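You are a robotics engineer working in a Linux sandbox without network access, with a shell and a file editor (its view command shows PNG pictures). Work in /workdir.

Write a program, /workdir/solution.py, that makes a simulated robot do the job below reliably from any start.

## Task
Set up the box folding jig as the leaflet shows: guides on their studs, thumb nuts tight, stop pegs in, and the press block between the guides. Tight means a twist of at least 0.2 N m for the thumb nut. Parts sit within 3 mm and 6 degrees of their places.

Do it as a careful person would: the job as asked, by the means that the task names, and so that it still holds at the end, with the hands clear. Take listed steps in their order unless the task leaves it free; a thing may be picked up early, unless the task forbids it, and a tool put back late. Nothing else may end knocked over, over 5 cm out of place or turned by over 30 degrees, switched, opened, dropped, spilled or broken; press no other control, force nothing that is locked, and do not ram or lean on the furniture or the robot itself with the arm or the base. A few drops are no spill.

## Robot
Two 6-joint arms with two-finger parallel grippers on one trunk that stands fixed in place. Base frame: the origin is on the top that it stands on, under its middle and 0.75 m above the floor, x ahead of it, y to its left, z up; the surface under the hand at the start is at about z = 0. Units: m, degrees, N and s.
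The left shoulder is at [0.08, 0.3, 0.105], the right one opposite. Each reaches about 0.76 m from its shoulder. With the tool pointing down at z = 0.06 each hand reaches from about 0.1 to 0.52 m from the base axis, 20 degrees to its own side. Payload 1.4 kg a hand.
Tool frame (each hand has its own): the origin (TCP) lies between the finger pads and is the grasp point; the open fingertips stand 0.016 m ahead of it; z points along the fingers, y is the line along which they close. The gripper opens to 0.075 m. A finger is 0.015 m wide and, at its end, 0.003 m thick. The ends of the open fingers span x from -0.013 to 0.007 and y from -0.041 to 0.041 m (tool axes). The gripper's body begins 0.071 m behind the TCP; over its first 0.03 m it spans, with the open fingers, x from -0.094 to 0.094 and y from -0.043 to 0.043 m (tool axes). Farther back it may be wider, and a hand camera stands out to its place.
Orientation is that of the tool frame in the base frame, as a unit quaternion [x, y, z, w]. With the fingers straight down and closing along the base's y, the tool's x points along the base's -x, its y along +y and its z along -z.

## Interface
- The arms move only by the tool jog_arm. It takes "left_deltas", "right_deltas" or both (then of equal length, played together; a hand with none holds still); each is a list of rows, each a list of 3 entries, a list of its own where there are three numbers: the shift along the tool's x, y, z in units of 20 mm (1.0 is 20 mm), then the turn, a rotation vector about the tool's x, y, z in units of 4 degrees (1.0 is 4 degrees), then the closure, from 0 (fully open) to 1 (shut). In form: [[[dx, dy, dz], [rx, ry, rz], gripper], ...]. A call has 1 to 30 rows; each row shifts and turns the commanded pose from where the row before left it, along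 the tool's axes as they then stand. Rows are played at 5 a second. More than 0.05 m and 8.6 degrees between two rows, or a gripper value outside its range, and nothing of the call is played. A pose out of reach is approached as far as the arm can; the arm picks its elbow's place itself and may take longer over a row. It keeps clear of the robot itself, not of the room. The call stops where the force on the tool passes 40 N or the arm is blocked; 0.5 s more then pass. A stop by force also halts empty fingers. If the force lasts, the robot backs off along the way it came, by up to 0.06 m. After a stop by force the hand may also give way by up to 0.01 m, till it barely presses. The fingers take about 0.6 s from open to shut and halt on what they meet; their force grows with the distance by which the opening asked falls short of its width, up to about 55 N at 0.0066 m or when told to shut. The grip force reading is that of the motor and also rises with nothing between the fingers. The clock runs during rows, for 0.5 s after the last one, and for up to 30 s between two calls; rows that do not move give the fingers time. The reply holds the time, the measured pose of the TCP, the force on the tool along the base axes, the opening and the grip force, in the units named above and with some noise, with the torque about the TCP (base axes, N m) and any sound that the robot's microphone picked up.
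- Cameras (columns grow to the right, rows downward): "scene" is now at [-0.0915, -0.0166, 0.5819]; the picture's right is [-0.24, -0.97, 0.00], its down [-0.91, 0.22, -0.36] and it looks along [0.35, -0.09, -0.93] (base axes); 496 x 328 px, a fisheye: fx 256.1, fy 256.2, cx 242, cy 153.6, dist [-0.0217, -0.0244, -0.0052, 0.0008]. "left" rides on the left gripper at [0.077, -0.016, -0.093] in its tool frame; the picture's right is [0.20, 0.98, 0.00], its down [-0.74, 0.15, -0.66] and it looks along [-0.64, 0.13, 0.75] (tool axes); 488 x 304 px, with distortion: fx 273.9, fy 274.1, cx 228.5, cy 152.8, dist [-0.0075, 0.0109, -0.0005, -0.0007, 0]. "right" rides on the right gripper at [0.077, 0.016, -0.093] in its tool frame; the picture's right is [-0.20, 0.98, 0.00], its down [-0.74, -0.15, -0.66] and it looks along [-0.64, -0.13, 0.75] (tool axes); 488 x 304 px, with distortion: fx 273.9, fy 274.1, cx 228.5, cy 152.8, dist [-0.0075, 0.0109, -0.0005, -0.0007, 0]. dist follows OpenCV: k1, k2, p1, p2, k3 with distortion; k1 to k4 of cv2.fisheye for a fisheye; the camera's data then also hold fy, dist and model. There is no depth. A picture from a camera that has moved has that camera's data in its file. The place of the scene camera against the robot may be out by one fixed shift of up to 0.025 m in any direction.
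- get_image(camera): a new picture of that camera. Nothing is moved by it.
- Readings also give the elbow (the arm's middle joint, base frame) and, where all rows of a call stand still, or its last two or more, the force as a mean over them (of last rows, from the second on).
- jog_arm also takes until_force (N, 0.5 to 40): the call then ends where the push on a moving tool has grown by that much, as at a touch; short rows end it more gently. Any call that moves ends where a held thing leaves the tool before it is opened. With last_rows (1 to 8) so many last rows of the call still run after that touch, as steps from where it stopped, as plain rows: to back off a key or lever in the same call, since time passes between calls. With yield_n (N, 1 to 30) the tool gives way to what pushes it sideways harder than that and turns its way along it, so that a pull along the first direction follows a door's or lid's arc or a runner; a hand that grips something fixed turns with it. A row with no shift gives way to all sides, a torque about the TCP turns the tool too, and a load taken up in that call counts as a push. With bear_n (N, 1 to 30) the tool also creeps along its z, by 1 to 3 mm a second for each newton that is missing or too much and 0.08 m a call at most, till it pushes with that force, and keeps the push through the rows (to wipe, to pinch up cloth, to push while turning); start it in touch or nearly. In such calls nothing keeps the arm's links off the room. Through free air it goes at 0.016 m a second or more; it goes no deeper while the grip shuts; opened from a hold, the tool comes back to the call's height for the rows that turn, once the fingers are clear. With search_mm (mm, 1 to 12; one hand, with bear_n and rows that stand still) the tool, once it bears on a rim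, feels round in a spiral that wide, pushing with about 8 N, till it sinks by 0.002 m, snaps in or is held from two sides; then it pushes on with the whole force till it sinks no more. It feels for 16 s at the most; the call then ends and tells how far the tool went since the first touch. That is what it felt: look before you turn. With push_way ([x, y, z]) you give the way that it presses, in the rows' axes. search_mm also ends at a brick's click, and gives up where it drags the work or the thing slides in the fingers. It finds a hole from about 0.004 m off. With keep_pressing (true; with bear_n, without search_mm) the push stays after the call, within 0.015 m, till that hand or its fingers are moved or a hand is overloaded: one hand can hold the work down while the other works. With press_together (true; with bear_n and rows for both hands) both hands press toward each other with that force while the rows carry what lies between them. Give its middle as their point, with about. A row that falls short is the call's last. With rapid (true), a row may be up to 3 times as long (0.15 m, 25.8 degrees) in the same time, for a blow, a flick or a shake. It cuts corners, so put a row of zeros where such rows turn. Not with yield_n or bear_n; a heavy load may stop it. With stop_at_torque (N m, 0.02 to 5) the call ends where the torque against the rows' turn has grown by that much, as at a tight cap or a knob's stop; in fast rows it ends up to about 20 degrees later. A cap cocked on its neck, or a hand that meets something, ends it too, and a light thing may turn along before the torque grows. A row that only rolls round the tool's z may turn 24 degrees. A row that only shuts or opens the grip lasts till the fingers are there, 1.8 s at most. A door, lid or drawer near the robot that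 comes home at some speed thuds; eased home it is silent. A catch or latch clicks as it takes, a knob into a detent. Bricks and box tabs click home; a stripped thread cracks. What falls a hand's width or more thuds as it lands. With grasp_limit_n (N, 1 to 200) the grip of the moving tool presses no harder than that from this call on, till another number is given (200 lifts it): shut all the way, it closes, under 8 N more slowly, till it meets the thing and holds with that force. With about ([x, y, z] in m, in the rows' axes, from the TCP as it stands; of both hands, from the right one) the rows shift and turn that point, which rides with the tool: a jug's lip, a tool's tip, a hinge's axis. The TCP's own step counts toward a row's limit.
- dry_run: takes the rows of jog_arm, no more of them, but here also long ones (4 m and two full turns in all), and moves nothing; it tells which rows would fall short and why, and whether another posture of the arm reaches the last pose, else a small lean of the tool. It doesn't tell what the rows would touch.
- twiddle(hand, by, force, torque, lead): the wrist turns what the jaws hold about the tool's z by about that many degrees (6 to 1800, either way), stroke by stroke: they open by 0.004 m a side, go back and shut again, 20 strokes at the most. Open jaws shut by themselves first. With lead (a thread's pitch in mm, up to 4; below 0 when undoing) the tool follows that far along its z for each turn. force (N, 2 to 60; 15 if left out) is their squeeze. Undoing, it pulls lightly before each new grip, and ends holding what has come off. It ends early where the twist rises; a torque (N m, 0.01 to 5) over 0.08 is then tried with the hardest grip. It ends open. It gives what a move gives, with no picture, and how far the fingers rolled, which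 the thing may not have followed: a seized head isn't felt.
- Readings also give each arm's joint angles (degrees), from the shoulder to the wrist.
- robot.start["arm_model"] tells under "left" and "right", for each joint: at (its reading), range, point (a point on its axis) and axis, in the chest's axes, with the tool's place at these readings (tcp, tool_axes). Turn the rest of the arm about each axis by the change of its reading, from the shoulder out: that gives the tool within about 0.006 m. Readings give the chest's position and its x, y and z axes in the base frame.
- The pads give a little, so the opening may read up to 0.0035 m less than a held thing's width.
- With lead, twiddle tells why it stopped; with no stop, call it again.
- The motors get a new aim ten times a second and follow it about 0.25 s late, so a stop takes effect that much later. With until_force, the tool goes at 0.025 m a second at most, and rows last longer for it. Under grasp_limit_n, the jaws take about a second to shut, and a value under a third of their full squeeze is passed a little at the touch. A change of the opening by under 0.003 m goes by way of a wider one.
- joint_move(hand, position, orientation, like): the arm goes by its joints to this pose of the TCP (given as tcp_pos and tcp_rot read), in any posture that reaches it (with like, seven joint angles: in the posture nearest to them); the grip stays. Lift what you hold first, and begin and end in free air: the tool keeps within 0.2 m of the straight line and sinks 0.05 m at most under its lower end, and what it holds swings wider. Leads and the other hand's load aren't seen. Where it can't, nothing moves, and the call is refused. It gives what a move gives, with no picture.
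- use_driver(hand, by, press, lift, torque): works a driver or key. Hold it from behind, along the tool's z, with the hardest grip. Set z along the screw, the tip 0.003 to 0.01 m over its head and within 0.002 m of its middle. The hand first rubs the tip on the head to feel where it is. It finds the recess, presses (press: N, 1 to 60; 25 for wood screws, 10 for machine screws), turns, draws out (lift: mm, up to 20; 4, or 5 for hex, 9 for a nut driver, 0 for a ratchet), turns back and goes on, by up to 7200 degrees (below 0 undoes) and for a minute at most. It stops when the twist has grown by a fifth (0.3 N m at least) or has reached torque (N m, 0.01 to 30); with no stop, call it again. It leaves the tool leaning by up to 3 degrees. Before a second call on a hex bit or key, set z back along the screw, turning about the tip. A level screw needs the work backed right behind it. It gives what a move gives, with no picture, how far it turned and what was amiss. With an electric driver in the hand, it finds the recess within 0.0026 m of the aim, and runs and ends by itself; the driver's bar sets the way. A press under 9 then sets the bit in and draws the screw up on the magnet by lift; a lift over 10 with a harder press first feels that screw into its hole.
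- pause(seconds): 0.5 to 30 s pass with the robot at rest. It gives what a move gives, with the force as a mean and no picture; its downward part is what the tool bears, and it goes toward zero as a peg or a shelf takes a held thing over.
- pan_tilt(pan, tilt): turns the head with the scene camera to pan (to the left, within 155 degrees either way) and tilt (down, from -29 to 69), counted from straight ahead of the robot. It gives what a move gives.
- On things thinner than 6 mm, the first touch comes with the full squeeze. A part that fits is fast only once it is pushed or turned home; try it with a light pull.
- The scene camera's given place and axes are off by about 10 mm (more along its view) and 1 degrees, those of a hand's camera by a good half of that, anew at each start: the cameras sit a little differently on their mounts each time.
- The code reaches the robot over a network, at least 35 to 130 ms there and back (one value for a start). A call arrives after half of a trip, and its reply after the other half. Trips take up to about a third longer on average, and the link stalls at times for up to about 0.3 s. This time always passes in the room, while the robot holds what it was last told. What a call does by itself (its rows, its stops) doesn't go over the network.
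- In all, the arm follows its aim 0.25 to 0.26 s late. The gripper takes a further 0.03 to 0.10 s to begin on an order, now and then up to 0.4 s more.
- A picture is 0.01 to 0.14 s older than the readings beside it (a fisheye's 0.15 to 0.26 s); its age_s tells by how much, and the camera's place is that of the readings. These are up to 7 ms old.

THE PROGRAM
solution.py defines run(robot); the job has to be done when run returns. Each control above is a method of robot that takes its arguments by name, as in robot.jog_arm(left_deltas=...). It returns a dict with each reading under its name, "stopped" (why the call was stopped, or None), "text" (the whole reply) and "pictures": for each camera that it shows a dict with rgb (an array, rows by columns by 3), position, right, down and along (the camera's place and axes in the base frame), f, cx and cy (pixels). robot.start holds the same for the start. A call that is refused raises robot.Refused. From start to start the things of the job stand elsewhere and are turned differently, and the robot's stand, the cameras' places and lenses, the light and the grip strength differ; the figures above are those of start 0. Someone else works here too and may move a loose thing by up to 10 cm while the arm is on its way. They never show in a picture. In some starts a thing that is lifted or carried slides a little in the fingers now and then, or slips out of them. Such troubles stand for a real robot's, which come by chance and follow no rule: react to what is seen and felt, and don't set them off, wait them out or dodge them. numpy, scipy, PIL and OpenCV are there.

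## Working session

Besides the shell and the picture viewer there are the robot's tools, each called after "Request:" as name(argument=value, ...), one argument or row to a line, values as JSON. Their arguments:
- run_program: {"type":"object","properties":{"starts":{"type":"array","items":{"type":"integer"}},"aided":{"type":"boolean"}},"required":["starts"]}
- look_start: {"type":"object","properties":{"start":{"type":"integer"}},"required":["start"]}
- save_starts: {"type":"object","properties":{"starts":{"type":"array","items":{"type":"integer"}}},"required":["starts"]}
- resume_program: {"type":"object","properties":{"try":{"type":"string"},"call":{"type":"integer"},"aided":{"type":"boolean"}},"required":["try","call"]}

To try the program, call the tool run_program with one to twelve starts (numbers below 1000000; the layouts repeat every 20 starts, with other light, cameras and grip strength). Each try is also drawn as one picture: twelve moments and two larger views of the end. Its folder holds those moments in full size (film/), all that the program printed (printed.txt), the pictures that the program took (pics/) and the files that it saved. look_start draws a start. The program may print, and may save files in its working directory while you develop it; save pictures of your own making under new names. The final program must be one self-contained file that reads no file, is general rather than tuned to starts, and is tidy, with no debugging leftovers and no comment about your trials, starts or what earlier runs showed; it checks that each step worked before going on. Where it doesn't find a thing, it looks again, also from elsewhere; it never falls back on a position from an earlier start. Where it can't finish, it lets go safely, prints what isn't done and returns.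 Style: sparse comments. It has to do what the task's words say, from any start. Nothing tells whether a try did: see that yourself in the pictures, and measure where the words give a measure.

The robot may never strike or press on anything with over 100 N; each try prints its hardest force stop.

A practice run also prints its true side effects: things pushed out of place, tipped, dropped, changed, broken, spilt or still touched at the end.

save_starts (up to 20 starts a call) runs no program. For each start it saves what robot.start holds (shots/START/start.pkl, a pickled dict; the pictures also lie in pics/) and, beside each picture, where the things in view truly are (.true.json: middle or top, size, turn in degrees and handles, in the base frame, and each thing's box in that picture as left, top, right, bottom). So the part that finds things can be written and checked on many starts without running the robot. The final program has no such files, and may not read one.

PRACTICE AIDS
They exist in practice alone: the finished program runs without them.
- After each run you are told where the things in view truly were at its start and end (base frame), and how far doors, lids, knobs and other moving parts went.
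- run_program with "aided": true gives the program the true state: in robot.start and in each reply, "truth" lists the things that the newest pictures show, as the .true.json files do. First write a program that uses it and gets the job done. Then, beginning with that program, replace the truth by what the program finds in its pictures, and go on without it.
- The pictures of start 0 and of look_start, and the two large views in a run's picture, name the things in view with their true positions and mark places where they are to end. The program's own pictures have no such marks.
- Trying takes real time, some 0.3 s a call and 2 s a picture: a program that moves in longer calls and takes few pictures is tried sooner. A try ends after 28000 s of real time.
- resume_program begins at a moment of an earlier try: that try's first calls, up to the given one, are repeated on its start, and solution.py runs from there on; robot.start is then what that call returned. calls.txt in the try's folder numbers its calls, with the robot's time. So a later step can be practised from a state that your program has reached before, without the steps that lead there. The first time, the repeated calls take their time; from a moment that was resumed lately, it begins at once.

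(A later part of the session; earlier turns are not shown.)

```bash
cd /workdir && cat src/f_eyes.py src/g_moves.py
```

```text
from e_plan import *  # build: drop


# ---------------------------------------------------------------- knowing where things are

RESTING = spread(10, 10, 0.5, 0.4, 0.4, 10)
ROUGH = spread(10, 10, 2, 1, 1, 10)
SEATED = spread(0.4, 0.4, 0.3, 0.3, 0.3, 2)
UNSURE = spread(3, 3, 4, 4, 4, 5)
LEANING = spread(10, 10, 10, 12, 12, 12)
HELD = spread(1.2, 0.4, 1.2, 1, 3, 1)
SHOVED = spread(15, 15, 1, 0.2, 0.2, 3)
NARROW, WIDE = (16, 9, 5, 3, 3), (60, 45, 30, 20, 12, 8, 5, 3, 3)


class Bench:
    """The robot's picture of the table: the parts, the arms and the means to update them."""

    def __init__(self, robot):
        self.robot, self.arms = robot, []
        self.parts = ([Body(GUIDES[colour], name=colour + " guide") for colour in GUIDES for _ in range(2)]
                      + [Body(BLOCK, name="press block")] + [Body(NUT, name="thumb nut") for _ in range(4)]
                      + [Body(PEG, name="stop peg") for _ in range(2)])

    def call(self, control, **arguments):
        reply = getattr(self.robot, control)(**arguments)
        if control != "get_image":
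            for arm in self.arms:
                arm.note(reply)
                if arm.held:
                    arm.held.T = arm.pose() @ arm.grip
        return reply

    def picture(self, camera):
        return View(self.call("get_image", camera=camera)["pictures"][camera])

    def known(self):
        return FIXED + [part for part in self.parts if part.found]

    def landmarks(self):
        return [MAT] + [part for part in self.parts if part.home is not None and part.shape.period]

    def obstacles(self, *besides):
        return [body for body in self.known() + [TABLE, LEAFLET] if body not in besides and body is not MAT]

    @staticmethod
    def region(view, x, y, heights):
        """The part of a picture that shows the space over a rectangle about the plate's middle."""
        grid = np.linspace(-1, 1, 25)
        seen = apply(inv(view.T), [(min(a * x, 0.16), b * y, z) for a in grid for b in grid for z in heights])
        mask = np.zeros(view.size[::-1], np.uint8)
        if (seen[:, 2] > 0.01).sum() > 2:
            corners = np.clip(view.lens(seen[seen[:, 2] > 0.01]), -3000, 3000)
            cv2.fillConvexPoly(mask, cv2.convexHull(corners.astype(np.int32)), 1)
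        return mask

    def evidence(self, view, shape, others):
        """Above 0 where the picture has the shape's colour, 0 where it may be something else."""
        evidence = 2 * view.maps[shape.colour] - 1
        if shape.colour in WARM:
            sure = np.maximum(self.region(view, 0.155, 0.365, [BOARD_TOP]), view.maps["gold"] * (shape is not BLOCK))
            evidence = np.minimum(evidence, sure)
        others = [body for body in others if body not in FIXED]
        return evidence * self.region(view, 0.25, 0.48, [0, 0.03]) * (1 - paint(view, others, 2))

    def relocate(self, view, part, hands):
        """Looks all over a picture for a part."""
        others = [body for body in self.known() if body is not part] + hands
        evidence = self.evidence(view, part.shape, others)
        slack = 0.5 * view.fisheye
        starts = []
        for score, area, T in search(view, part.shape, evidence, tumbled=part.shape is PEG or not view.fisheye):
            fresh = all(norm(offset(T, other) * np.repeat([30, 2], 3)) > 0.8 for other in starts)
            likely = len(starts) < 6 and fresh and score > (0.4 - slack) * area
            if likely and self.alone(view, Body(part.shape, T), evidence):
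                starts.append(T)
        ways = [(ROUGH, (4, 3, 3), 1.0)] if view.fisheye else [(ROUGH, (12, 7, 4, 3), 1.0), (LEANING, WIDE[3:], 0.85)]
        best, camera = 0.0, view.T
        for T in starts:
            for doubt, reaches, weight in ways:
                probe = Body(part.shape, T)
                _, tally = fit(view, spread(*[0.01] * 6), [probe], others + [probe], {probe: doubt}, reaches=reaches)
                view.T = camera
                samples, fitting = tally.get(probe, (0, 0))
                score, area, _ = slide(view, probe, evidence, 1)
                merit = (score + slack * area) * fitting / (samples + 1) * weight * (1 if T[2, 2] > 0.9 else 0.9)
                if merit > best and fitting > (0.4 if view.fisheye else 0.6) * samples and self.possible(probe):
                    best, part.T = merit, probe.T
        if best:
            part.found, part.close = True, not view.fisheye
        return best > 0

    @staticmethod
    def possible(body):
        """Whether a body lies on or a little above what is under it."""
        points = apply(body.T, body.shape.pieces[0].points)
        return -4 * MM < min(z - ground(x, y) for x, y, z in points) < 50 * MM

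    @staticmethod
    def alone(view, probe, evidence):
        """Whether the colour ends at the outline, as it would not on a bigger thing."""
        near, far = (2, 4) if view.fisheye else (5, 9)
        around = paint(view, [probe], far) > paint(view, [probe], near)
        return (evidence[around] > 0).mean() < 0.3

    def find_plate(self):
        """Sets the world frame by the green mat, as the scene camera sees it."""
        for pan, tilt in ((3, 50), (20, 50), (-15, 55)):
            self.call("pan_tilt", pan=pan, tilt=tilt)
            self.call("pause", seconds=0.5)
            view = self.picture("scene")
            _, labels, stats, _ = cv2.connectedComponentsWithStats((view.maps["green"] > 0.5).astype(np.uint8))
            for k in 1 + np.argsort(-stats[1:, 4])[:3]:
                points = view.on_plane(np.argwhere(labels == k)[:, ::-1].astype(float), PLATE_TOP)
                (x, y), sides, turn = cv2.minAreaRect(points[:, :2].astype(np.float32))
                if 0.1 < min(sides) and max(sides) < 0.17:
                    self.scene_base = inv(flat(x, y, 0, wrap(turn * DEG, np.pi / 2)))
                    return view
        raise Trouble("the jig plate was not found")

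    def survey(self, view=None):
        """Finds the loose parts in a picture of the scene camera."""
        view = view or self.picture("scene")
        given = view.T
        view.T = self.scene_base @ given
        hands = [body for arm in self.arms for body in arm.hand()]
        fit(view, spread(12, 12, 12, 1.5, 1.5, 2), [BOARD] + self.landmarks(), FIXED + self.landmarks()[1:] + hands,
            reaches=(8, 6, 4, 3, 3))
        self.scene_base = view.T @ inv(given)
        for part in self.parts:
            if part.found and not part.tight:
                count, share = colour_share(view, part, self.known() + hands)
                if count >= 10 and share < (0.6 if part.home is None else 0.25):
                    part.found, part.place, part.home = False, None, None
        for part in self.parts:
            if not part.found:
                self.relocate(view, part, hands)
        return view

    def look(self, arm, doubts=None, reaches=NARROW, sought=None):
        """Fits the arm's pose, what it holds and the parts nearby to a picture of its camera.

        doubts overrides how well parts are known; the sought part is looked for all over if it is not seen.
        """
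        view = self.picture(arm.side)
        if arm.mount_cov[0, 0] > (0.25 * MM) ** 2 and not arm.held and arm.width > 0.01:
            self.fit_mount(arm, view)
        expected = {part: self.expectation(arm, part) for part in self.parts}
        expected.update({part: (expected[part][0], doubt) for part, doubt in (doubts or {}).items()})
        cov = self.match(arm, view, expected, reaches, sought)
        if cov is None and arm.calibrated:
            arm.cov[:6, :6] += SHOVED
            cov = self.match(arm, view, expected, WIDE, sought)
        if cov is None:
            arm.calibrated = False
            raise Lost(f"the {arm.side} camera does not find the jig")
        arm.learn(view.T, cov)
        if arm.held:
            if arm.held.seen:
                arm.grip = inv(arm.pose()) @ arm.held.T
                if norm(offset(arm.grip, arm.taken) / np.repeat([2 * MM, 4 * DEG], 3)) > 1:
                    arm.taken = arm.grip
            arm.held.T = arm.pose() @ arm.grip

    @staticmethod
    def expectation(arm, part):
        """Where a part should be, and the covariance of that."""
        if part is arm.held:
            return arm.pose() @ arm.taken, turned(HELD, arm.pose())
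        if part.home is not None:
            return part.home, SEATED
        T = settled(part.shape, part.T)
        return T, UNSURE if T is part.T else RESTING

    def match(self, arm, view, expected, reaches, sought):
        """Fits a view and marks the parts seen in it. Gives its covariance, or None if the jig does not fit."""
        prior, J = arm.camera()
        left_out = []
        for first in (True, False):
            view.T, hand = prior, arm.hand()[:2]
            for part in self.parts:
                part.T, part.seen = expected[part][0], False
            near = [part for part in self.parts if part.found and part not in left_out and sees(view, part)
                    and norm(part.centre - prior[:3, 3]) < 0.22 + part.shape.radius]
            covs, tally = fit(view, J @ arm.cov @ J.T, [MAT, BOARD, PLATE, RACK] + near, self.known() + hand,
                              {part: expected[part][1] for part in near}, hand + [arm.held] * bool(arm.held), reaches)
            self.view, self.tally = view, tally  # build: drop
            marks = [tally[body] for body in self.landmarks() if body in tally]
            if not any(fitting > max(0.55 * samples, 20 if arm.calibrated else 50) for samples, fitting in marks):
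                if not arm.calibrated or sum(samples for samples, _ in marks) > 80:
                    for part in near:
                        part.T = expected[part][0]
                    return None
            missing = [part for part in near if not self.confirm(view, part, tally, hand)]
            unseen = [part for part in near if not part.seen and part is not arm.held]
            for part in unseen:
                part.T = expected[part][0]
            if not first:
                break
            left_out = [part for part in unseen if tally[part][1] > 5]
            for part in missing + [sought] * bool(sought and not sought.seen):
                part.found = part.home is not None or part is arm.held
            regained = [part for part in sorted(self.parts, key=lambda part: part is not sought)
                        if not part.found and self.relocate(view, part, hand)]
            for part in regained:
                expected[part] = self.expectation(arm, part)
            if not left_out and not regained:
                break
            left_out = [part for part in left_out if part not in regained]
        return covs[view]

    def confirm(self, view, part, tally, hand):
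        """Marks a part as seen if the fit found it. False if it should be in plain sight and is not."""
        count, share = colour_share(view, part, self.known() + hand)
        samples, fitting = tally.get(part, (0, 0))
        part.seen = samples >= 20 and fitting > 0.5 * samples and share > 0.7
        part.close |= part.seen and samples >= 40
        radius = part.shape.radius * view.f[0] / norm(part.centre - view.T[:3, 3])
        hidden = count < 0.6 * radius ** 2 or not view.inside(view.project(part.centre), 15)[0]
        return part.seen or hidden or share > 0.6

    def fit_mount(self, arm, view):
        """Finds from the fingers' outlines how the camera sits on the hand."""
        view.T = arm.mount
        fingers = arm.hand(np.eye(4))[:2]
        coarse = (40, 30, 20, 12) if arm.mount_cov[0, 0] > (3 * MM) ** 2 else ()
        covs, tally = fit(view, arm.mount_cov, fingers, fingers, reaches=coarse + (8, 5, 3, 3))
        if all(fitting > 0.4 * samples for samples, fitting in tally.values()):
            arm.mount, arm.mount_cov = view.T, covs[view]
from f_eyes import *  # build: drop


# ---------------------------------------------------------------- handling

def log(*a):  # build: drop
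    pass  # build: drop


class Handler(Bench):
    """Moves of one arm: going, taking, fitting and letting go."""

    def start(self):
        if not self.arms:
            self.find_plate()
            self.arms = [Arm(self.call, side, self.robot.start, self.scene_base) for side in ("left", "right")]
        for arm in self.arms:
            arm.anchor()
            arm.follow([arm.q - 3 * DEG * SHOULDER, self.parking(arm)], width=SPAN)
            arm.parked = True
        self.survey()

    @staticmethod
    def parking(arm):
        side = 1 if arm.side == "left" else -1
        return arm.chain.inverse(frame(rot(Z * side * 0.5) @ DOWN, (0.28, side * 0.43, 0.135)))[0]

    def park(self, *arms):
        for arm in arms or self.arms:
            if not arm.parked:
                self.travel(arm, self.parking(arm))
                arm.parked = True

    def engage(self, arm):
        """Clears the table for an arm. True if it had yet to be calibrated."""
        self.park(*(other for other in self.arms if other is not arm))
        arm.anchor()
        fresh = not arm.calibrated
        if fresh:
            self.calibrate(arm)
        return fresh

    def travel(self, arm, q, width=None):
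        """Goes to joint angles over whatever is in the way."""
        span = arm.width if width is None else max(arm.width, width)
        arm.follow(route(arm, q, span, self.obstacles(arm.held)), width=width)

    def visit(self, arm, point, distance, roll=0.0, width=SPAN):
        """Goes where the hand's camera sees a point well. False if there is no such place."""
        choices = [(yaw, tilt) for yaw in np.arange(-180, 180, 15) for tilt in (0, 10, -10, 20, 30, 40)]
        poses = np.array([frame(rot(Z * yaw * DEG) @ rot(-Y * tilt * DEG) @ DOWN, point) @ flat(0.012, 0, -distance)
                          for yaw, tilt in choices])
        q, room = arm.solve(poses)
        costs = (np.array(choices)[:, 1] / 15) ** 2 + (q[:, 5] - roll) ** 2 * 3
        for k in np.argsort(costs):
            if room[k] > ROOM and clearance(arm.hand(poses[k], width), self.obstacles(arm.held)) > 12 * MM:
                self.travel(arm, q[k], width)
                return True
        return False

    def calibrate(self, arm):
        """Learns the arm's errors from three views of the mat."""
        views = 0
        for roll, width in ((-1.2, SPAN), (0.0, 0.03), (1.2, 0.055), (0.6, SPAN), (-0.6, 0.04), (0.0, SPAN)):
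            if self.visit(arm, MAT.centre, 0.11 - 0.01 * views, roll if arm.side == "left" else -roll, width):
                with suppress(Lost):
                    self.look(arm, reaches=WIDE[2 * (views > 1):])
                    views += 1
            if views == 3:
                arm.calibrated = True
                return
        raise Trouble(f"the {arm.side} camera did not find the mat")

    @staticmethod
    def above(arm, T, rise):
        """Joint angles that put the tool about rise over a pose."""
        path = arm.line(shifted(T, Z * rise), arm.solve(T)[0])
        short = T[2, 3] + rise - arm.pose(path[-1])[2, 3]
        return path[-1] - SHOULDER * short / norm((inv(arm.base) @ T)[:2, 3] - arm.chain.points[0, :2])

    @staticmethod
    def reach(arm, goal, tolerance=2 * MM, tries=2):
        """Goes straight to a tool pose and corrects what the friction leaves."""
        for _ in range(tries):
            arm.follow(arm.line(goal), 0.08)
            if norm(offset(goal, arm.pose())[:3]) < tolerance:
                break

    @staticmethod
    def rise(arm, height, width=None):
        """Sets the fingers, if asked, and goes straight up."""
        path = arm.line(shifted(arm.pose(), Z * height))
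        short = arm.pose()[2, 3] + height - arm.pose(path[-1])[2, 3]
        path = np.vstack([path, path[-1] - SHOULDER * short / 0.45])
        arm.follow(path, 0.08, width=width, jaws_first=width is not None)

    def examine(self, arm, part, distance=0.08, roll=0.0):
        """Looks at a part from close by. False if the camera cannot get there."""
        if not any(self.visit(arm, part.centre, away, roll) for away in (distance, 0.11)):
            return False
        self.look(arm, sought=part)
        part.close = True
        return True

    def pick(self, arm, part, grip, turn):
        """Takes a part. False if a closer look calls for a new plan."""
        before, rough = part.T, not part.close

        def goal():
            return part.T @ turn @ grip.T

        def height():
            return apply(part.T, part.shape.points)[:, 2].max() + 24 * MM

        def astray():
            d = offset(part.T, before)
            swing = norm(d[3:]) if part.shape.period else angle(part.T[:3, 2], before[:3, 2])
            return (not part.found or norm(d[:3]) > 12 * MM or swing > 12 * DEG
                    or clearance(arm.hand(goal(), grip.opening), self.obstacles(part), ROOM) < 0.5 * MM)

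        steep, roll = angle(goal()[:3, 2], -Z) > 32 * DEG, arm.solve(goal())[0][5]
        if (rough or steep) and self.examine(arm, part, 0.08 if rough else 0.05, roll) and (rough or astray()):
            return False
        self.travel(arm, self.above(arm, goal(), height() - goal()[2, 3]), grip.opening)
        self.look(arm, sought=None if steep else part)
        if astray():
            return False
        for _ in range(3):
            self.reach(arm, goal())
            self.look(arm)
            log("at part", offset(goal(), arm.pose()), part.seen)  # build: drop
            if astray() or norm(offset(goal(), arm.pose())[:3]) < 2.5 * MM:
                break
        if astray() or norm(offset(goal(), arm.pose())[:3]) > 5 * MM:
            self.rise(arm, height() - arm.pose()[2, 3])
            return False
        part.T = part.T @ turn
        self.grasp(arm, part, grip)
        return True

    def grasp(self, arm, part, grip):
        """Shuts the fingers, which centre the part between them, and lifts it."""
        height = arm.pose()[2, 3]
        nominal = inv(grip.T)
        d = offset(inv(arm.pose()) @ part.T, nominal)
        middle = apply(inv(arm.pose()), part.centre)
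        arm.taken = moved(nominal, np.r_[0, 0, 0, 0, d[4], 0])
        arm.taken[[0, 2], 3] += (middle - apply(arm.taken, part.shape.centre))[[0, 2]]
        arm.held, arm.grip = part, arm.taken
        self.rise(arm, 24 * MM, 0.0)
        log("width", arm.width, "rose", arm.pose()[2, 3] - height)  # build: drop
        if not -4.5 * MM < arm.width - grip.width < 3 * MM or arm.pose()[2, 3] < height + 10 * MM:
            if arm.width > 3 * MM:
                self.reach(arm, shifted(arm.pose(), Z * (height - arm.pose()[2, 3])), tries=1)
            self.release(arm, 25 * MM)
            part.close = False
            raise Trouble(f"the {part.name} was not lifted")

    @staticmethod
    def trim(arm, point, aim):
        """Brings a point of the held part over an aim by the wrist's joints alone."""
        for _ in range(3):
            here = apply(arm.held.T, point)
            miss = (aim - here)[:2]
            log("trim", miss * 1000)  # build: drop
            if norm(miss) < 0.6 * MM:
                break
            arm.follow([arm.q + np.r_[0, 0, 0, np.linalg.solve(arm.jacobian(here)[:2, 3:5], miss), 0]])

    def watch(self, arm):
        """Looks at the held part, more widely if it has slid in the fingers."""
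        self.look(arm)
        if not arm.held.seen:
            self.look(arm, {arm.held: turned(spread(6, 0.7, 6, 2, 15, 2), arm.pose())}, WIDE[1:])
        if not arm.held.seen:
            raise Trouble(f"the {arm.held.name} does not sit in the fingers as it should")

    def enter(self, arm, goal, tip, entry, bias):
        """Aims the held part and lowers it past an entry by the shoulder alone, which keeps the aim.

        True if it sank.
        """
        part = arm.held
        hover = shifted(goal, Z * (entry + 4 * MM))
        slack = 2.5 * MM if part.shape is BLOCK and entry > 0.02 else 0.7 * MM
        self.reach(arm, hover @ inv(arm.grip), 3 * MM)
        for _ in range(3):
            self.watch(arm)
            here = apply(part.T, tip)
            drift = arm.jacobian(here)[:3, 1]
            aim = apply(goal, tip) + Z * entry + bias
            aim = aim + drift / drift[2] * (here[2] - aim[2])
            miss = norm((aim - here)[:2])
            log("hover", offset(part.T, goal), "miss", (aim - here)[:2] * 1000, "grip", offset(arm.grip, arm.taken))  # build: drop
            if miss > 4 * MM or norm(offset(part.T, goal)[3:5]) > 3 * DEG:
                self.reach(arm, hover @ inv(arm.grip), 3 * MM)
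                continue
            if miss > slack:
                self.trim(arm, tip, aim)
            if miss < max(slack, 2 * MM):
                break
        log("MISS", (aim - apply(part.T, tip))[:2] * 1000)  # build: drop
        depth = part.T[2, 3] - goal[2, 3] - entry + 9 * MM
        arm.follow([arm.q - SHOULDER * depth / drift[2]], 0.03, free=False)
        log("sunk", part.name, offset(part.T, goal), arm.force)  # build: drop
        return part.T[2, 3] - goal[2, 3] < entry - 3.5 * MM

    def insert(self, arm, place, goal):
        """Fits the held part, aiming a little aside where it does not go in."""
        for attempt in range(7):
            bias = rot(Z * attempt * 2.4) @ X * 1.3 * MM * (attempt > 1)
            if all(self.enter(arm, goal, place.tip, entry, bias) for entry in place.entries) and self.lower(arm, goal):
                return
            self.rise(arm, goal[2, 3] + place.entry + 7 * MM - arm.held.T[2, 3])
        raise Trouble(f"the {arm.held.name} did not go into its place")

    @staticmethod
    def lower(arm, goal):
        """Presses the held part lightly down to a pose. True if it got there."""
        for push in (3 * MM, 8 * MM):
            if arm.held.T[2, 3] - goal[2, 3] > 1 * MM:
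                arm.follow(arm.line(shifted(goal, -Z * push) @ inv(arm.grip)), 0.04, free=False)
                log("seat", offset(arm.held.T, goal), arm.force)  # build: drop
            if arm.held.T[2, 3] - goal[2, 3] < 2 * MM:
                return True
        return False

    def release(self, arm, height):
        arm.held = None
        self.rise(arm, height, min(max(arm.width, 8 * MM) + 12 * MM, SPAN))

    def put(self, arm, place, turn):
        """Sets the held part at a place, lets go and looks how it sits. False if it was not seen again."""
        part, goal = arm.held, place.T @ turn
        if norm(offset(part.T, goal)[[0, 1, 5]] / (8 * MM, 8 * MM, 8 * DEG)) > 1:
            self.travel(arm, self.above(arm, goal @ inv(arm.grip), place.entry + 16 * MM))
        self.watch(arm)
        if place.entry:
            self.insert(arm, place, goal)
        else:
            self.lower(arm, goal)
        top = apply(part.T, part.shape.points)[:, 2].max()
        self.release(arm, top + 20 * MM - arm.pose()[2, 3])
        last, roll = None, arm.q[5]
        for swing in (0, 1, -1):
            if not swing or self.visit(arm, apply(place.T, part.shape.centre), 0.07, roll + swing * 1.2, 0.06):
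                part.T, part.found = goal, True
                self.look(arm, {part: UNSURE}, sought=part)
                log("put", place.name, part.seen, offset(part.T, goal))  # build: drop
                if part.seen and part.shape is BLOCK:
                    self.look(arm)
                    log("put", place.name, part.seen, offset(part.T, goal))  # build: drop
                if part.seen:
                    last = part.T
                    if place.has(part) or not place.entry or norm(offset(part.T, goal)[:3]) > 0.02:
                        break
        part.T, part.found = goal if last is None else last, True
        part.seen = last is not None
        return part.seen
```

```bash
cd /workdir && cat src/h_job.py; cat harness.py; cat build.py
```

```text
from g_moves import *  # build: drop


# ---------------------------------------------------------------- the job

SPOTS = [(-85, -85), (-85, 65), (85, -65), (85, 85), (0, 0), (-45, -210), (-45, -290), (-120, -175), (-120, 180),
         (-45, 210), (-45, 290), (65, 210), (65, 290), (65, -260)]
LIGHT_GRIP = 23.5 * MM
TIGHT = 0.48  # N m as read: well above the 0.2 asked for plus the joints' friction


class Winder:
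    """The arm, grip and headings with which a nut on its stud is turned in the longest strokes."""

    def __init__(self, arms, nut, obstacles):
        options = [(arm, grip, sweep(arm, grip, np.r_[nut.home[:2, 3], NUT_SEAT], obstacles))
                   for arm in arms for grip in (Grip(0, 8, tilt, 25.5, 39) for tilt in range(14, 30, 3))]
        self.arm, self.grip, self.yaws = max(options, key=lambda option: len(option[2]) - option[1].cost
                                             - 4 * option[0].parked)
        self.nut = nut
        if len(self.yaws) < 10:
            raise Trouble("there is no room to turn it")

    def pose(self, yaw):
        return flat(*self.nut.home[:3, 3], yaw) @ self.grip.T

    def yaw(self):
        middle = np.mean(self.yaws)
        return middle + wrap(heading(self.arm.pose() @ inv(self.grip.T)) - middle)

    def arc(self, end):
        yaws = np.linspace(self.yaw(), end, int(abs(end - self.yaw()) / (5 * DEG)) + 2)[1:]
        return self.arm.solve([self.pose(yaw) for yaw in yaws])[0]

    def count(self, turns):
        """Notes how many turns the nut has yet to go."""
        self.nut.turns = turns
        self.nut.home = flat(*self.nut.home[:2, 3], np.clip(NUT_SEAT + PITCH * turns, NUT_SEAT, THREAD_TOP))

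    def go_round(self, yaw):
        """Brings the open fingers round to a heading, with the nut midway between them."""
        if abs(yaw - self.yaw()) > 3 * DEG or self.arm.width < self.grip.opening - 3 * MM:
            self.arm.follow(self.arc(yaw), turn=110 * DEG, width=self.grip.opening, jaws_first=True)
        for _ in range(4):
            miss = (inv(self.arm.pose()) @ self.pose(yaw))[:3, 3]
            log("round", miss * 1000)  # build: drop
            if norm(miss / (3.5 * MM, 2.2 * MM, 3.5 * MM)) < 1:
                return
            self.arm.follow(self.arm.line(self.pose(yaw)), 0.08)
        if norm(miss) > 5 * MM:
            raise Trouble("the fingers did not come round it")

    def stroke(self):
        """Turns the nut with a grip so light that it slips once the nut is down."""
        self.go_round(self.yaws[0])
        begin = self.yaw()
        with suppress(Slip):
            end = max(self.yaws[-1], begin - self.nut.turns * 2 * np.pi - 20 * DEG)
            self.arm.follow(self.arc(end), turn=110 * DEG, width=LIGHT_GRIP, jaws_first=True, free=False)
        self.count(self.nut.turns - (begin - self.yaw()) / (2 * np.pi))
        log("turned", np.degrees(begin - self.yaw()), self.nut.turns, self.arm.force, self.arm.torque, self.arm.width)  # build: drop

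    def twist(self):
        """Turns on in small steps with the full grip. True if the nut got tight."""
        yaw = min(np.mean(self.yaws) + 24 * DEG, self.yaws[0])
        self.go_round(yaw)
        with suppress(Slip):
            self.arm.jaws(0.0)
            for step in range(1, 13):
                self.arm.play(np.array([self.arc(yaw - step * 4 * DEG)[-1] + self.arm.lead.mean(0)] * 2), [1.0] * 2)
                log("twist", step, self.arm.force, self.arm.torque, self.arm.width)  # build: drop
                if self.arm.torque[2] > TIGHT:
                    return True
        return False


class Job(Handler):
    def spots(self, shape, rests, besides=None):
        """Free places to set a thing down at."""
        others = [body for body in self.known() if body not in (BOARD, PLATE, MAT, besides)]
        places = []
        for rest in rests:
            if shape is PEG and rest[2, 2] > 0.9:
                places += [peg_hole("holder", x, y) for x, y in HOLDER_HOLES]
                continue
            period = shape.period if abs(rest[2, 2]) > 0.9 else 2 * np.pi
            yaws = np.arange(0, period - 0.1 if period else 0.1, np.pi / 2 if shape.period else np.pi / 4)
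            places += [Place("spot", shape, resting(shape, rot(Z * yaw) @ rest, x * MM, y * MM))
                       for x, y in SPOTS for yaw in yaws]
        return [place for place in places
                if clearance([Body(shape, place.T)], [b for b in others if b is not RACK or not place.entry]) > 8 * MM
                and np.ptp([ground(*p[:2]) for p in apply(place.T, shape.points)]) == 0]

    def holds(self, stop, options, besides):
        """For each arm and grip that can serve a place: the cost and the thing's turn about its axis."""
        turns, obstacles, found = spins(stop.shape), self.obstacles(*besides), {}
        poses = np.array([stop.T @ turns @ grip.T for grip in options])
        level = (np.abs(poses[..., 2, 1]) < (0.5 if stop.shape.period else 0.2)) & (poses[..., 2, 2] < -0.55)
        for arm in self.arms if level.any() else ():
            costs = np.full(level.shape, np.inf)
            costs[level] = strain(arm, poses[level], min(stop.entry, 0.03) + 8 * MM)
            for grip, its_poses, its_costs in zip(options, poses, costs):
                best = stance(arm, its_poses, its_costs, grip.opening, obstacles)
                if best:
                    found[arm, grip] = best[0] + grip.cost / 2 + 0.1 * arm.parked, turns[best[1]]
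        return found

    def plan(self, place, parts):
        """The first leg of the cheapest way for one of the parts to a place, by way of spots if need be."""
        shape, options, table = place.shape, grips(place.shape), {}
        only = parts[0] if len(parts) == 1 else None

        def serving(stop, part=only):
            if stop not in table:
                table[stop] = self.holds(stop, options, [part])
            return table[stop]

        def extend(ways, stop):
            found = [(cost + here[key][0] + there[0], serving(stop),
                      first or (part, *key, here[key][1], stop, there[1]), part)
                     for cost, here, first, part in ways for key, there in serving(stop).items() if key in here]
            return sorted(found, key=lambda way: way[0])[:1]

        ways = [(0.0, serving(Place("", shape, part.T, [4]), part), None, part) for part in parts]
        lowest = min(part.T[2, 2] for part in parts)
        rests = [rest for rest in shape.rests if shape is PEG or rest[2, 2] > min(lowest - 0.5, 0.9)]
        done, stops = extend(ways, place), None
        for relays in (1, 2, 3):
            if done and done[0][0] < 5 * relays:
                break
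            stops = stops or self.spots(shape, rests, only)
            ways = [(way[0] + 3, *way[1:]) for stop in stops for way in extend(ways, stop)]
            done = sorted(done + extend(ways, place), key=lambda way: way[0])
        if not done:
            return None
        log("plan", place.name, done[0][0], done[0][2][1].side, done[0][2][4].name, done[0][2][4].T[:3, 3] * 1000, done[0][2][2].cost)  # build: drop
        return done[0][2]

    def seek(self, found):
        """Looks over the table, from above and then with the hands' cameras, until found() holds."""
        if not found():
            self.park()
            self.survey()
        for arm, side in zip(self.arms, (1, -1)):
            for x, y in ((0, 260), (-70, 70), (70, 70), (-110, 260), (90, 260), (0, 370), (-190, 120)):
                if not found():
                    self.engage(arm)
                    if self.visit(arm, np.multiply((x, side * y, 20), MM), 0.09):
                        self.look(arm)

    def candidates(self, place):
        """The loose parts for a place; only the nearest if that one is in the way there."""
        def loose():
            return [part for part in self.parts if part.shape is place.shape and part.found and part.home is None]

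        def distance(part):
            return norm(part.centre - apply(place.T, part.shape.centre))

        self.seek(loose)
        if not loose():
            raise Trouble("the part was not found")
        nearest = min(loose(), key=distance)
        return [nearest] if distance(nearest) < 0.04 + 2 * nearest.shape.radius else loose()

    def occupant(self, place):
        """The part that is in a place, if any."""
        for part in self.parts:
            if part.place is None and part.seen and place.has(part):
                part.place, part.home, part.turns = place, place.T, (THREAD_TOP - NUT_SEAT) / PITCH + 0.1
            if part.place is place:
                return part
        return None

    def fill(self, place):
        """Brings a part to its place."""
        for _ in range(12):
            if self.occupant(place):
                return
            parts = self.candidates(place)
            way = self.plan(place, parts)
            if not way:
                for part in parts:
                    arm = self.arms[int(part.centre[1] < 0)]
                    self.engage(arm)
                    self.examine(arm, part)
                raise Trouble(f"no way to take the {parts[0].name} to its place")
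            part, arm, grip, turn, stop, final = way
            if not self.engage(arm) and self.pick(arm, part, grip, turn) and not self.put(arm, stop, final):
                self.park()
                self.survey()
                part.seen = part.found and place.has(part)
        raise Trouble("it did not get there")

    def gauge(self, winder):
        """Looks how high the nut stands, and corrects the count of turns if that is far out."""
        nut = winder.nut
        self.look(winder.arm, {nut: spread(0.5, 0.5, 2, 1, 1, 1)})
        log("nut", nut.seen, nut.T[2, 3] * 1000, nut.home[2, 3] * 1000, self.truth(nut))  # build: drop
        agrees = not nut.seen or abs(nut.T[2, 3] - nut.home[2, 3]) < 1.8 * MM
        if not agrees:
            winder.count((min(nut.T[2, 3], THREAD_TOP) - NUT_SEAT) / PITCH)
        return agrees

    def tighten(self, nut):
        """Runs a nut down its stud and twists it tight."""
        winder = Winder(self.arms, nut, self.obstacles(nut))
        arm, start = winder.arm, winder.yaws[0]
        log("sweep", arm.side, winder.grip.cost, np.degrees([start, winder.yaws[-1]]))  # build: drop
        self.engage(arm)
        self.travel(arm, self.above(arm, winder.pose(start), 20 * MM), winder.grip.opening)
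        self.gauge(winder)
        self.reach(arm, winder.pose(start))
        for stroke in range(45):
            if nut.turns > 0:
                winder.go_round(start)
                if stroke % 2 == 0:
                    self.gauge(winder)
                winder.stroke()
                continue
            nut.tight = winder.twist()
            arm.jaws(winder.grip.opening)
            nut.tight &= self.gauge(winder)
            if nut.tight:
                self.rise(arm, 22 * MM)
                return
            winder.count(max(nut.turns, 0.3))
        raise Trouble("it did not get tight")

    def recover(self):
        """Frees the hands after a failed step: what is held is set down, and what was dropped is looked for."""
        for arm in self.arms:
            part = arm.held
            if part and arm.width < 3 * MM:
                part.found, arm.held = False, None
            if arm.held:
                self.rise(arm, 15 * MM)
                self.set_aside(arm)
            elif not arm.parked:
                gripping = 3 * MM < arm.width < 0.03 and not part
                self.rise(arm, max(0.1 - arm.pose()[2, 3], 5 * MM), arm.width + 8 * MM if gripping else None)
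                if part:
                    arm.anchor()
                    if self.visit(arm, np.r_[part.centre[:2], 0.03], 0.1, arm.q[5]):
                        self.look(arm, sought=part)
                    self.seek(lambda: part.found)

    def set_aside(self, arm):
        """Puts the held part down at the nearest free spot, else right where it is."""
        part = arm.held
        turns, obstacles = spins(part.shape), self.obstacles(part)
        rest = max(part.shape.rests, key=lambda rest: rest[2] @ part.T[2, :3])
        for spot in sorted(self.spots(part.shape, [rest], part), key=lambda spot: norm(spot.T[:2, 3] - part.T[:2, 3])):
            poses = spot.T @ turns @ inv(arm.grip)
            best = not spot.entry and stance(arm, poses, strain(arm, poses, 20 * MM), arm.width + 12 * MM, obstacles)
            if best:
                goal = spot.T @ turns[best[1]]
                self.travel(arm, self.above(arm, poses[best[1]], 16 * MM))
                break
        else:
            goal = resting(part.shape, part.T[:3, :3], *part.centre[:2])
        self.lower(arm, goal)
        self.release(arm, 45 * MM)
        part.close = False

    def attempt(self, step, *arguments):
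        """Does a step, with fresh starts after trouble. Gives the last trouble if it never worked."""
        trouble = None
        for _ in range(7):
            try:
                if trouble:
                    self.recover()
                step(*arguments)
                return None
            except (Trouble, self.robot.Refused) as error:
                log("TROUBLE", error)  # build: drop
                trouble = str(error)
        return trouble

    def complete(self, place):
        self.fill(place)
        part = self.occupant(place)
        if part.shape is NUT and not part.tight:
            self.tighten(part)

    def done(self, place):
        part = self.occupant(place)
        return bool(part) and (part.tight or part.shape is not NUT)

    def inspect(self):
        self.park()
        self.survey()

    def leave(self):
        self.recover()
        self.park()


def run(robot):
    job = Job(robot)
    trouble = job.attempt(job.start)
    for _ in range(3):
        for place in PLACES:
            trouble = trouble or job.attempt(job.complete, place)
        trouble = trouble or job.attempt(job.inspect)
        if trouble or all(job.done(place) for place in PLACES):
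            break
    if trouble:
        print("Stopped:", trouble)
        job.attempt(job.leave)
    undone = [place.name for place in PLACES if not job.done(place)]
    print("Not done: " + ", ".join(undone) if undone else "The jig is set up.")
"""Development wrapper: logs, overlays and snapshots."""
import sys, pickle, time, os, traceback
sys.path.insert(0,'/workdir/src')
import h_job
from h_job import *
np.set_printoptions(suppress=True,linewidth=220,precision=2)
S=type('S',(),dict(n=0,t=0.,pics=0,REC=[],truth=None,save=True))
T0=time.time()
def fmt(a):
    if isinstance(a,np.ndarray) and a.shape==(6,) and np.abs(a[:3]).max()<0.2: return str(a*np.repeat([1000,57.3],3))
    if isinstance(a,(float,np.floating)): return '%.4g'%a
    return str(a)
def log(*a):
    with open('log.txt','a') as f: print('[%d %.0fs r%.0f]'%(S.n,S.t,time.time()-T0),*map(fmt,a),file=f)
for m in list(sys.modules.values()):
    if getattr(m,'__file__',None) and '/workdir/src' in m.__file__: m.log=log
class Proxy:
    def __init__(s,r): s.r=r; s.start=r.start; s.Refused=r.Refused
    def __getattr__(s,name):
        def f(**k):
            S.n+=1
            out=getattr(s.r,name)(**k); S.t=out.get('time_s',S.t); S.REC.append((name,k,out))
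            if out.get('truth'): S.truth=out['truth']
            extra=[l for l in out.get('text','').split('\n') if l.strip() and not l.startswith(('time_s','left_','right_','chest','head pan','left joints','right joints'))]
            if name!='get_image' and (extra or out.get('stopped')): log('TEXT',name,out.get('stopped'),extra)
            return out
        return f
def overlay(job,view,bodies,tag):
    raw=[o for n,k,o in S.REC if n=='get_image'][-1]['pictures']; raw=list(raw.values())[0]['rgb']
    im=cv2.resize(np.ascontiguousarray(raw[:,:,::-1]),None,fx=1.5,fy=1.5,interpolation=cv2.INTER_CUBIC)
    bodies=[b for b in bodies if sees(view,b)]
    for b in bodies:
        for p in visible_outline(view,b,bodies,3.0)[1]: cv2.circle(im,tuple(np.round(((p+0.5)*1.5-0.5)*16).astype(int)),7,(255,0,255),-1,cv2.LINE_AA,4)
    cv2.putText(im,'%d %s'%(S.n,tag),(4,18),0,0.6,(255,0,255),2)
    cv2.imwrite('v%04d.jpg'%S.n,im,[1,90])
_look=Bench.look; _survey=Bench.survey
def look(s,arm,*a,**k):
    before=arm.pose(); pk=pickle.dumps(state(s)); k2={x:(s.parts.index(y) if x=='sought' and y else y) for x,y in k.items()}; r=None
    try: _look(s,arm,*a,**k)
    except Lost as e: log('look FAILED'); r=e
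    S.LOOK.append((S.n,arm.side,pk,tuple({s.parts.index(p):c for p,c in x.items()} if isinstance(x,dict) else x for x in a),k2,arm.q.copy(),s.view.T.copy()))
    log('  look',arm.side,offset(arm.pose(),before),' '.join('%s %d/%d%s'%(b.name.replace(' guide','').replace('thumb ','').replace('press ','').replace('stop ',''),t[1],t[0],'?'*(b in s.parts and not b.seen)) for b,t in s.tally.items() if t[0]>5),*['LOST '+p.name for p in s.parts if not p.found])
    if S.save: overlay(s,s.view,s.known()+arm.hand()[:2],arm.side)
    if r: raise r
def survey(s,*a,**k):
    v=_survey(s,*a,**k); log('survey',[(p.name[:6],np.round(p.centre[:2]*1000).tolist()) if p.found else 'LOST '+p.name for p in s.parts if p.home is None])
    if S.save: overlay(s,v,s.known(),'scene')
    return v
S.LOOK=[]
Bench.look=look; Bench.survey=survey
def state(job):
    return dict(n=S.n,scene=job.scene_base,parts=[{k:(PLACES.index(v) if k=='place' and v else v) for k,v in p.__dict__.items() if k!='shape'} for p in job.parts],
        arms=[{k:(job.parts.index(v) if k=='held' and v else v) for k,v in a.__dict__.items() if k!='call'} for a in job.arms],
        more={k:v for k,v in job.__dict__.items() if k not in('robot','arms','parts','view','tally','scene_base')})
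def restore(job,st):
    job.scene_base=st['scene']; S.n=st['n']; job.arms=[]; job.__dict__.update(st['more'])
    for p,d in zip(job.parts,st['parts']):
        p.__dict__.update(d)
        if p.place is not None: p.place=PLACES[p.place]
    for d in st['arms']:
        a=Arm.__new__(Arm); a.__dict__.update(d); a.call=job.call
        if a.held is not None: a.held=job.parts[a.held]
        job.arms.append(a)
def snap(job,tag):
    pickle.dump(state(job),open('snap_%04d.pkl'%S.n,'wb')); log('SNAP',tag)
def dev(robot,body,resume=None):
    job=Job(Proxy(robot)); t=time.time()
    try:
        if resume: restore(job,pickle.load(open(resume,'rb')))
        body(job)
    except Exception: log(traceback.format_exc()); print(traceback.format_exc()[-300:])
    log('END real %.0f cpu %.0f'%(time.time()-t,time.process_time()))
    pickle.dump((dict(robot.start),S.REC,S.LOOK),open('rec.pkl','wb'))

def truth(name):
    P=[x for x in S.truth or [] if x['name']=='jig plate']
    if P: S.P=np.array(P[0]['centre'])*[1,1,0]
    return [(np.round((np.array(x['centre'])-getattr(S,'P',0))*1000,1).tolist(),x['yaw'],x['tilt']) for x in S.truth or [] if name in x['name']]

def _truth(job,part):
    t=truth(part.name.split()[-1]); return min(t,key=lambda x:norm(np.array(x[0])-part.centre*1000)) if t else None
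Job.truth=_truth
_complete=Job.complete
def complete(j,place):
    d=j.done(place); _complete(j,place)
    if not d: snap(j,place.name)
Job.complete=complete
def whole(robot,resume=None):
    def body(j):
        h_job.Job=lambda r:j
        h_job.run(j.robot)
    dev(robot,body,resume)
def force_drops(robot,chance=1.0,shapes=None):
    rng=np.random.default_rng(int(robot.start['pictures']['scene']['rgb'].sum())); _put=Handler.put; had=set()
    def put(s,arm,place,turn):
        if place in PLACES and place not in had and (shapes is None or place.shape in shapes):
            had.add(place)
            if rng.random()<chance:
                path=route(arm,s.above(arm,place.T@turn@inv(arm.grip),place.entry+16*MM),arm.width,s.obstacles(arm.held))
                k=max(int(len(path)*rng.uniform(0.2,1.0)),2); play=arm.play; w=arm.closure_for(arm.width+0.012); part=arm.held
                def p2(aims,closures,**o):
                    m=min(5,len(aims)-1); play(aims,list(closures[:-m])+[w]*m,**o)
                arm.play=p2
                try: arm.follow(path[:k])
                finally: del arm.play
                arm.held=None; s.rise(arm,0.03); arm.jaws(0.0); arm.held=part; part.T=arm.pose()@arm.grip
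                log('DROPPED',part.name,k,len(path),s.truth(part))
                raise Slip('forced')
        return _put(s,arm,place,turn)
    Handler.put=put
def no_tightening():
    def t(j,nut): nut.tight=True
    Job.tighten=t

def which(robot):
    h=np.array(robot.start['head pan, tilt'])
    return int(np.argmin([norm(h-pickle.load(open(f'/workdir/shots/{k}/start.pkl','rb'))['head pan, tilt']) for k in range(20)]))
import re,sys,glob
HEAD='''"""Sets up the box folding jig: guides, thumb nuts, stop pegs and the press block.

The things are modelled as convex solids and fitted to the edges in the pictures. Each picture of a hand's camera also
corrects that arm's pose, so that the parts can be aimed at their studs and holes.
"""
'''
def build():
    out=[]
    for f in sorted(glob.glob('/workdir/src/[a-h]_*.py')):
        lines=[l.rstrip() for l in open(f) if '# build: drop' not in l]
        out.append('\n'.join(lines).strip('\n'))
    text=HEAD+'\n\n\n'.join(out)+'\n'
    text=re.sub(r'\n{4,}','\n\n\n',text)
    text=re.sub(r'(# -{20,}.*)\n\n\n+',r'\1\n\n',text)
    return text
if __name__=='__main__':
    t=build(); open(sys.argv[1] if len(sys.argv)>1 else '/workdir/solution.py','w').write(t)
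    compile(t,'s','exec'); print(len(t.split('\n')),'lines; longest',max(map(len,t.split('\n'))))
```

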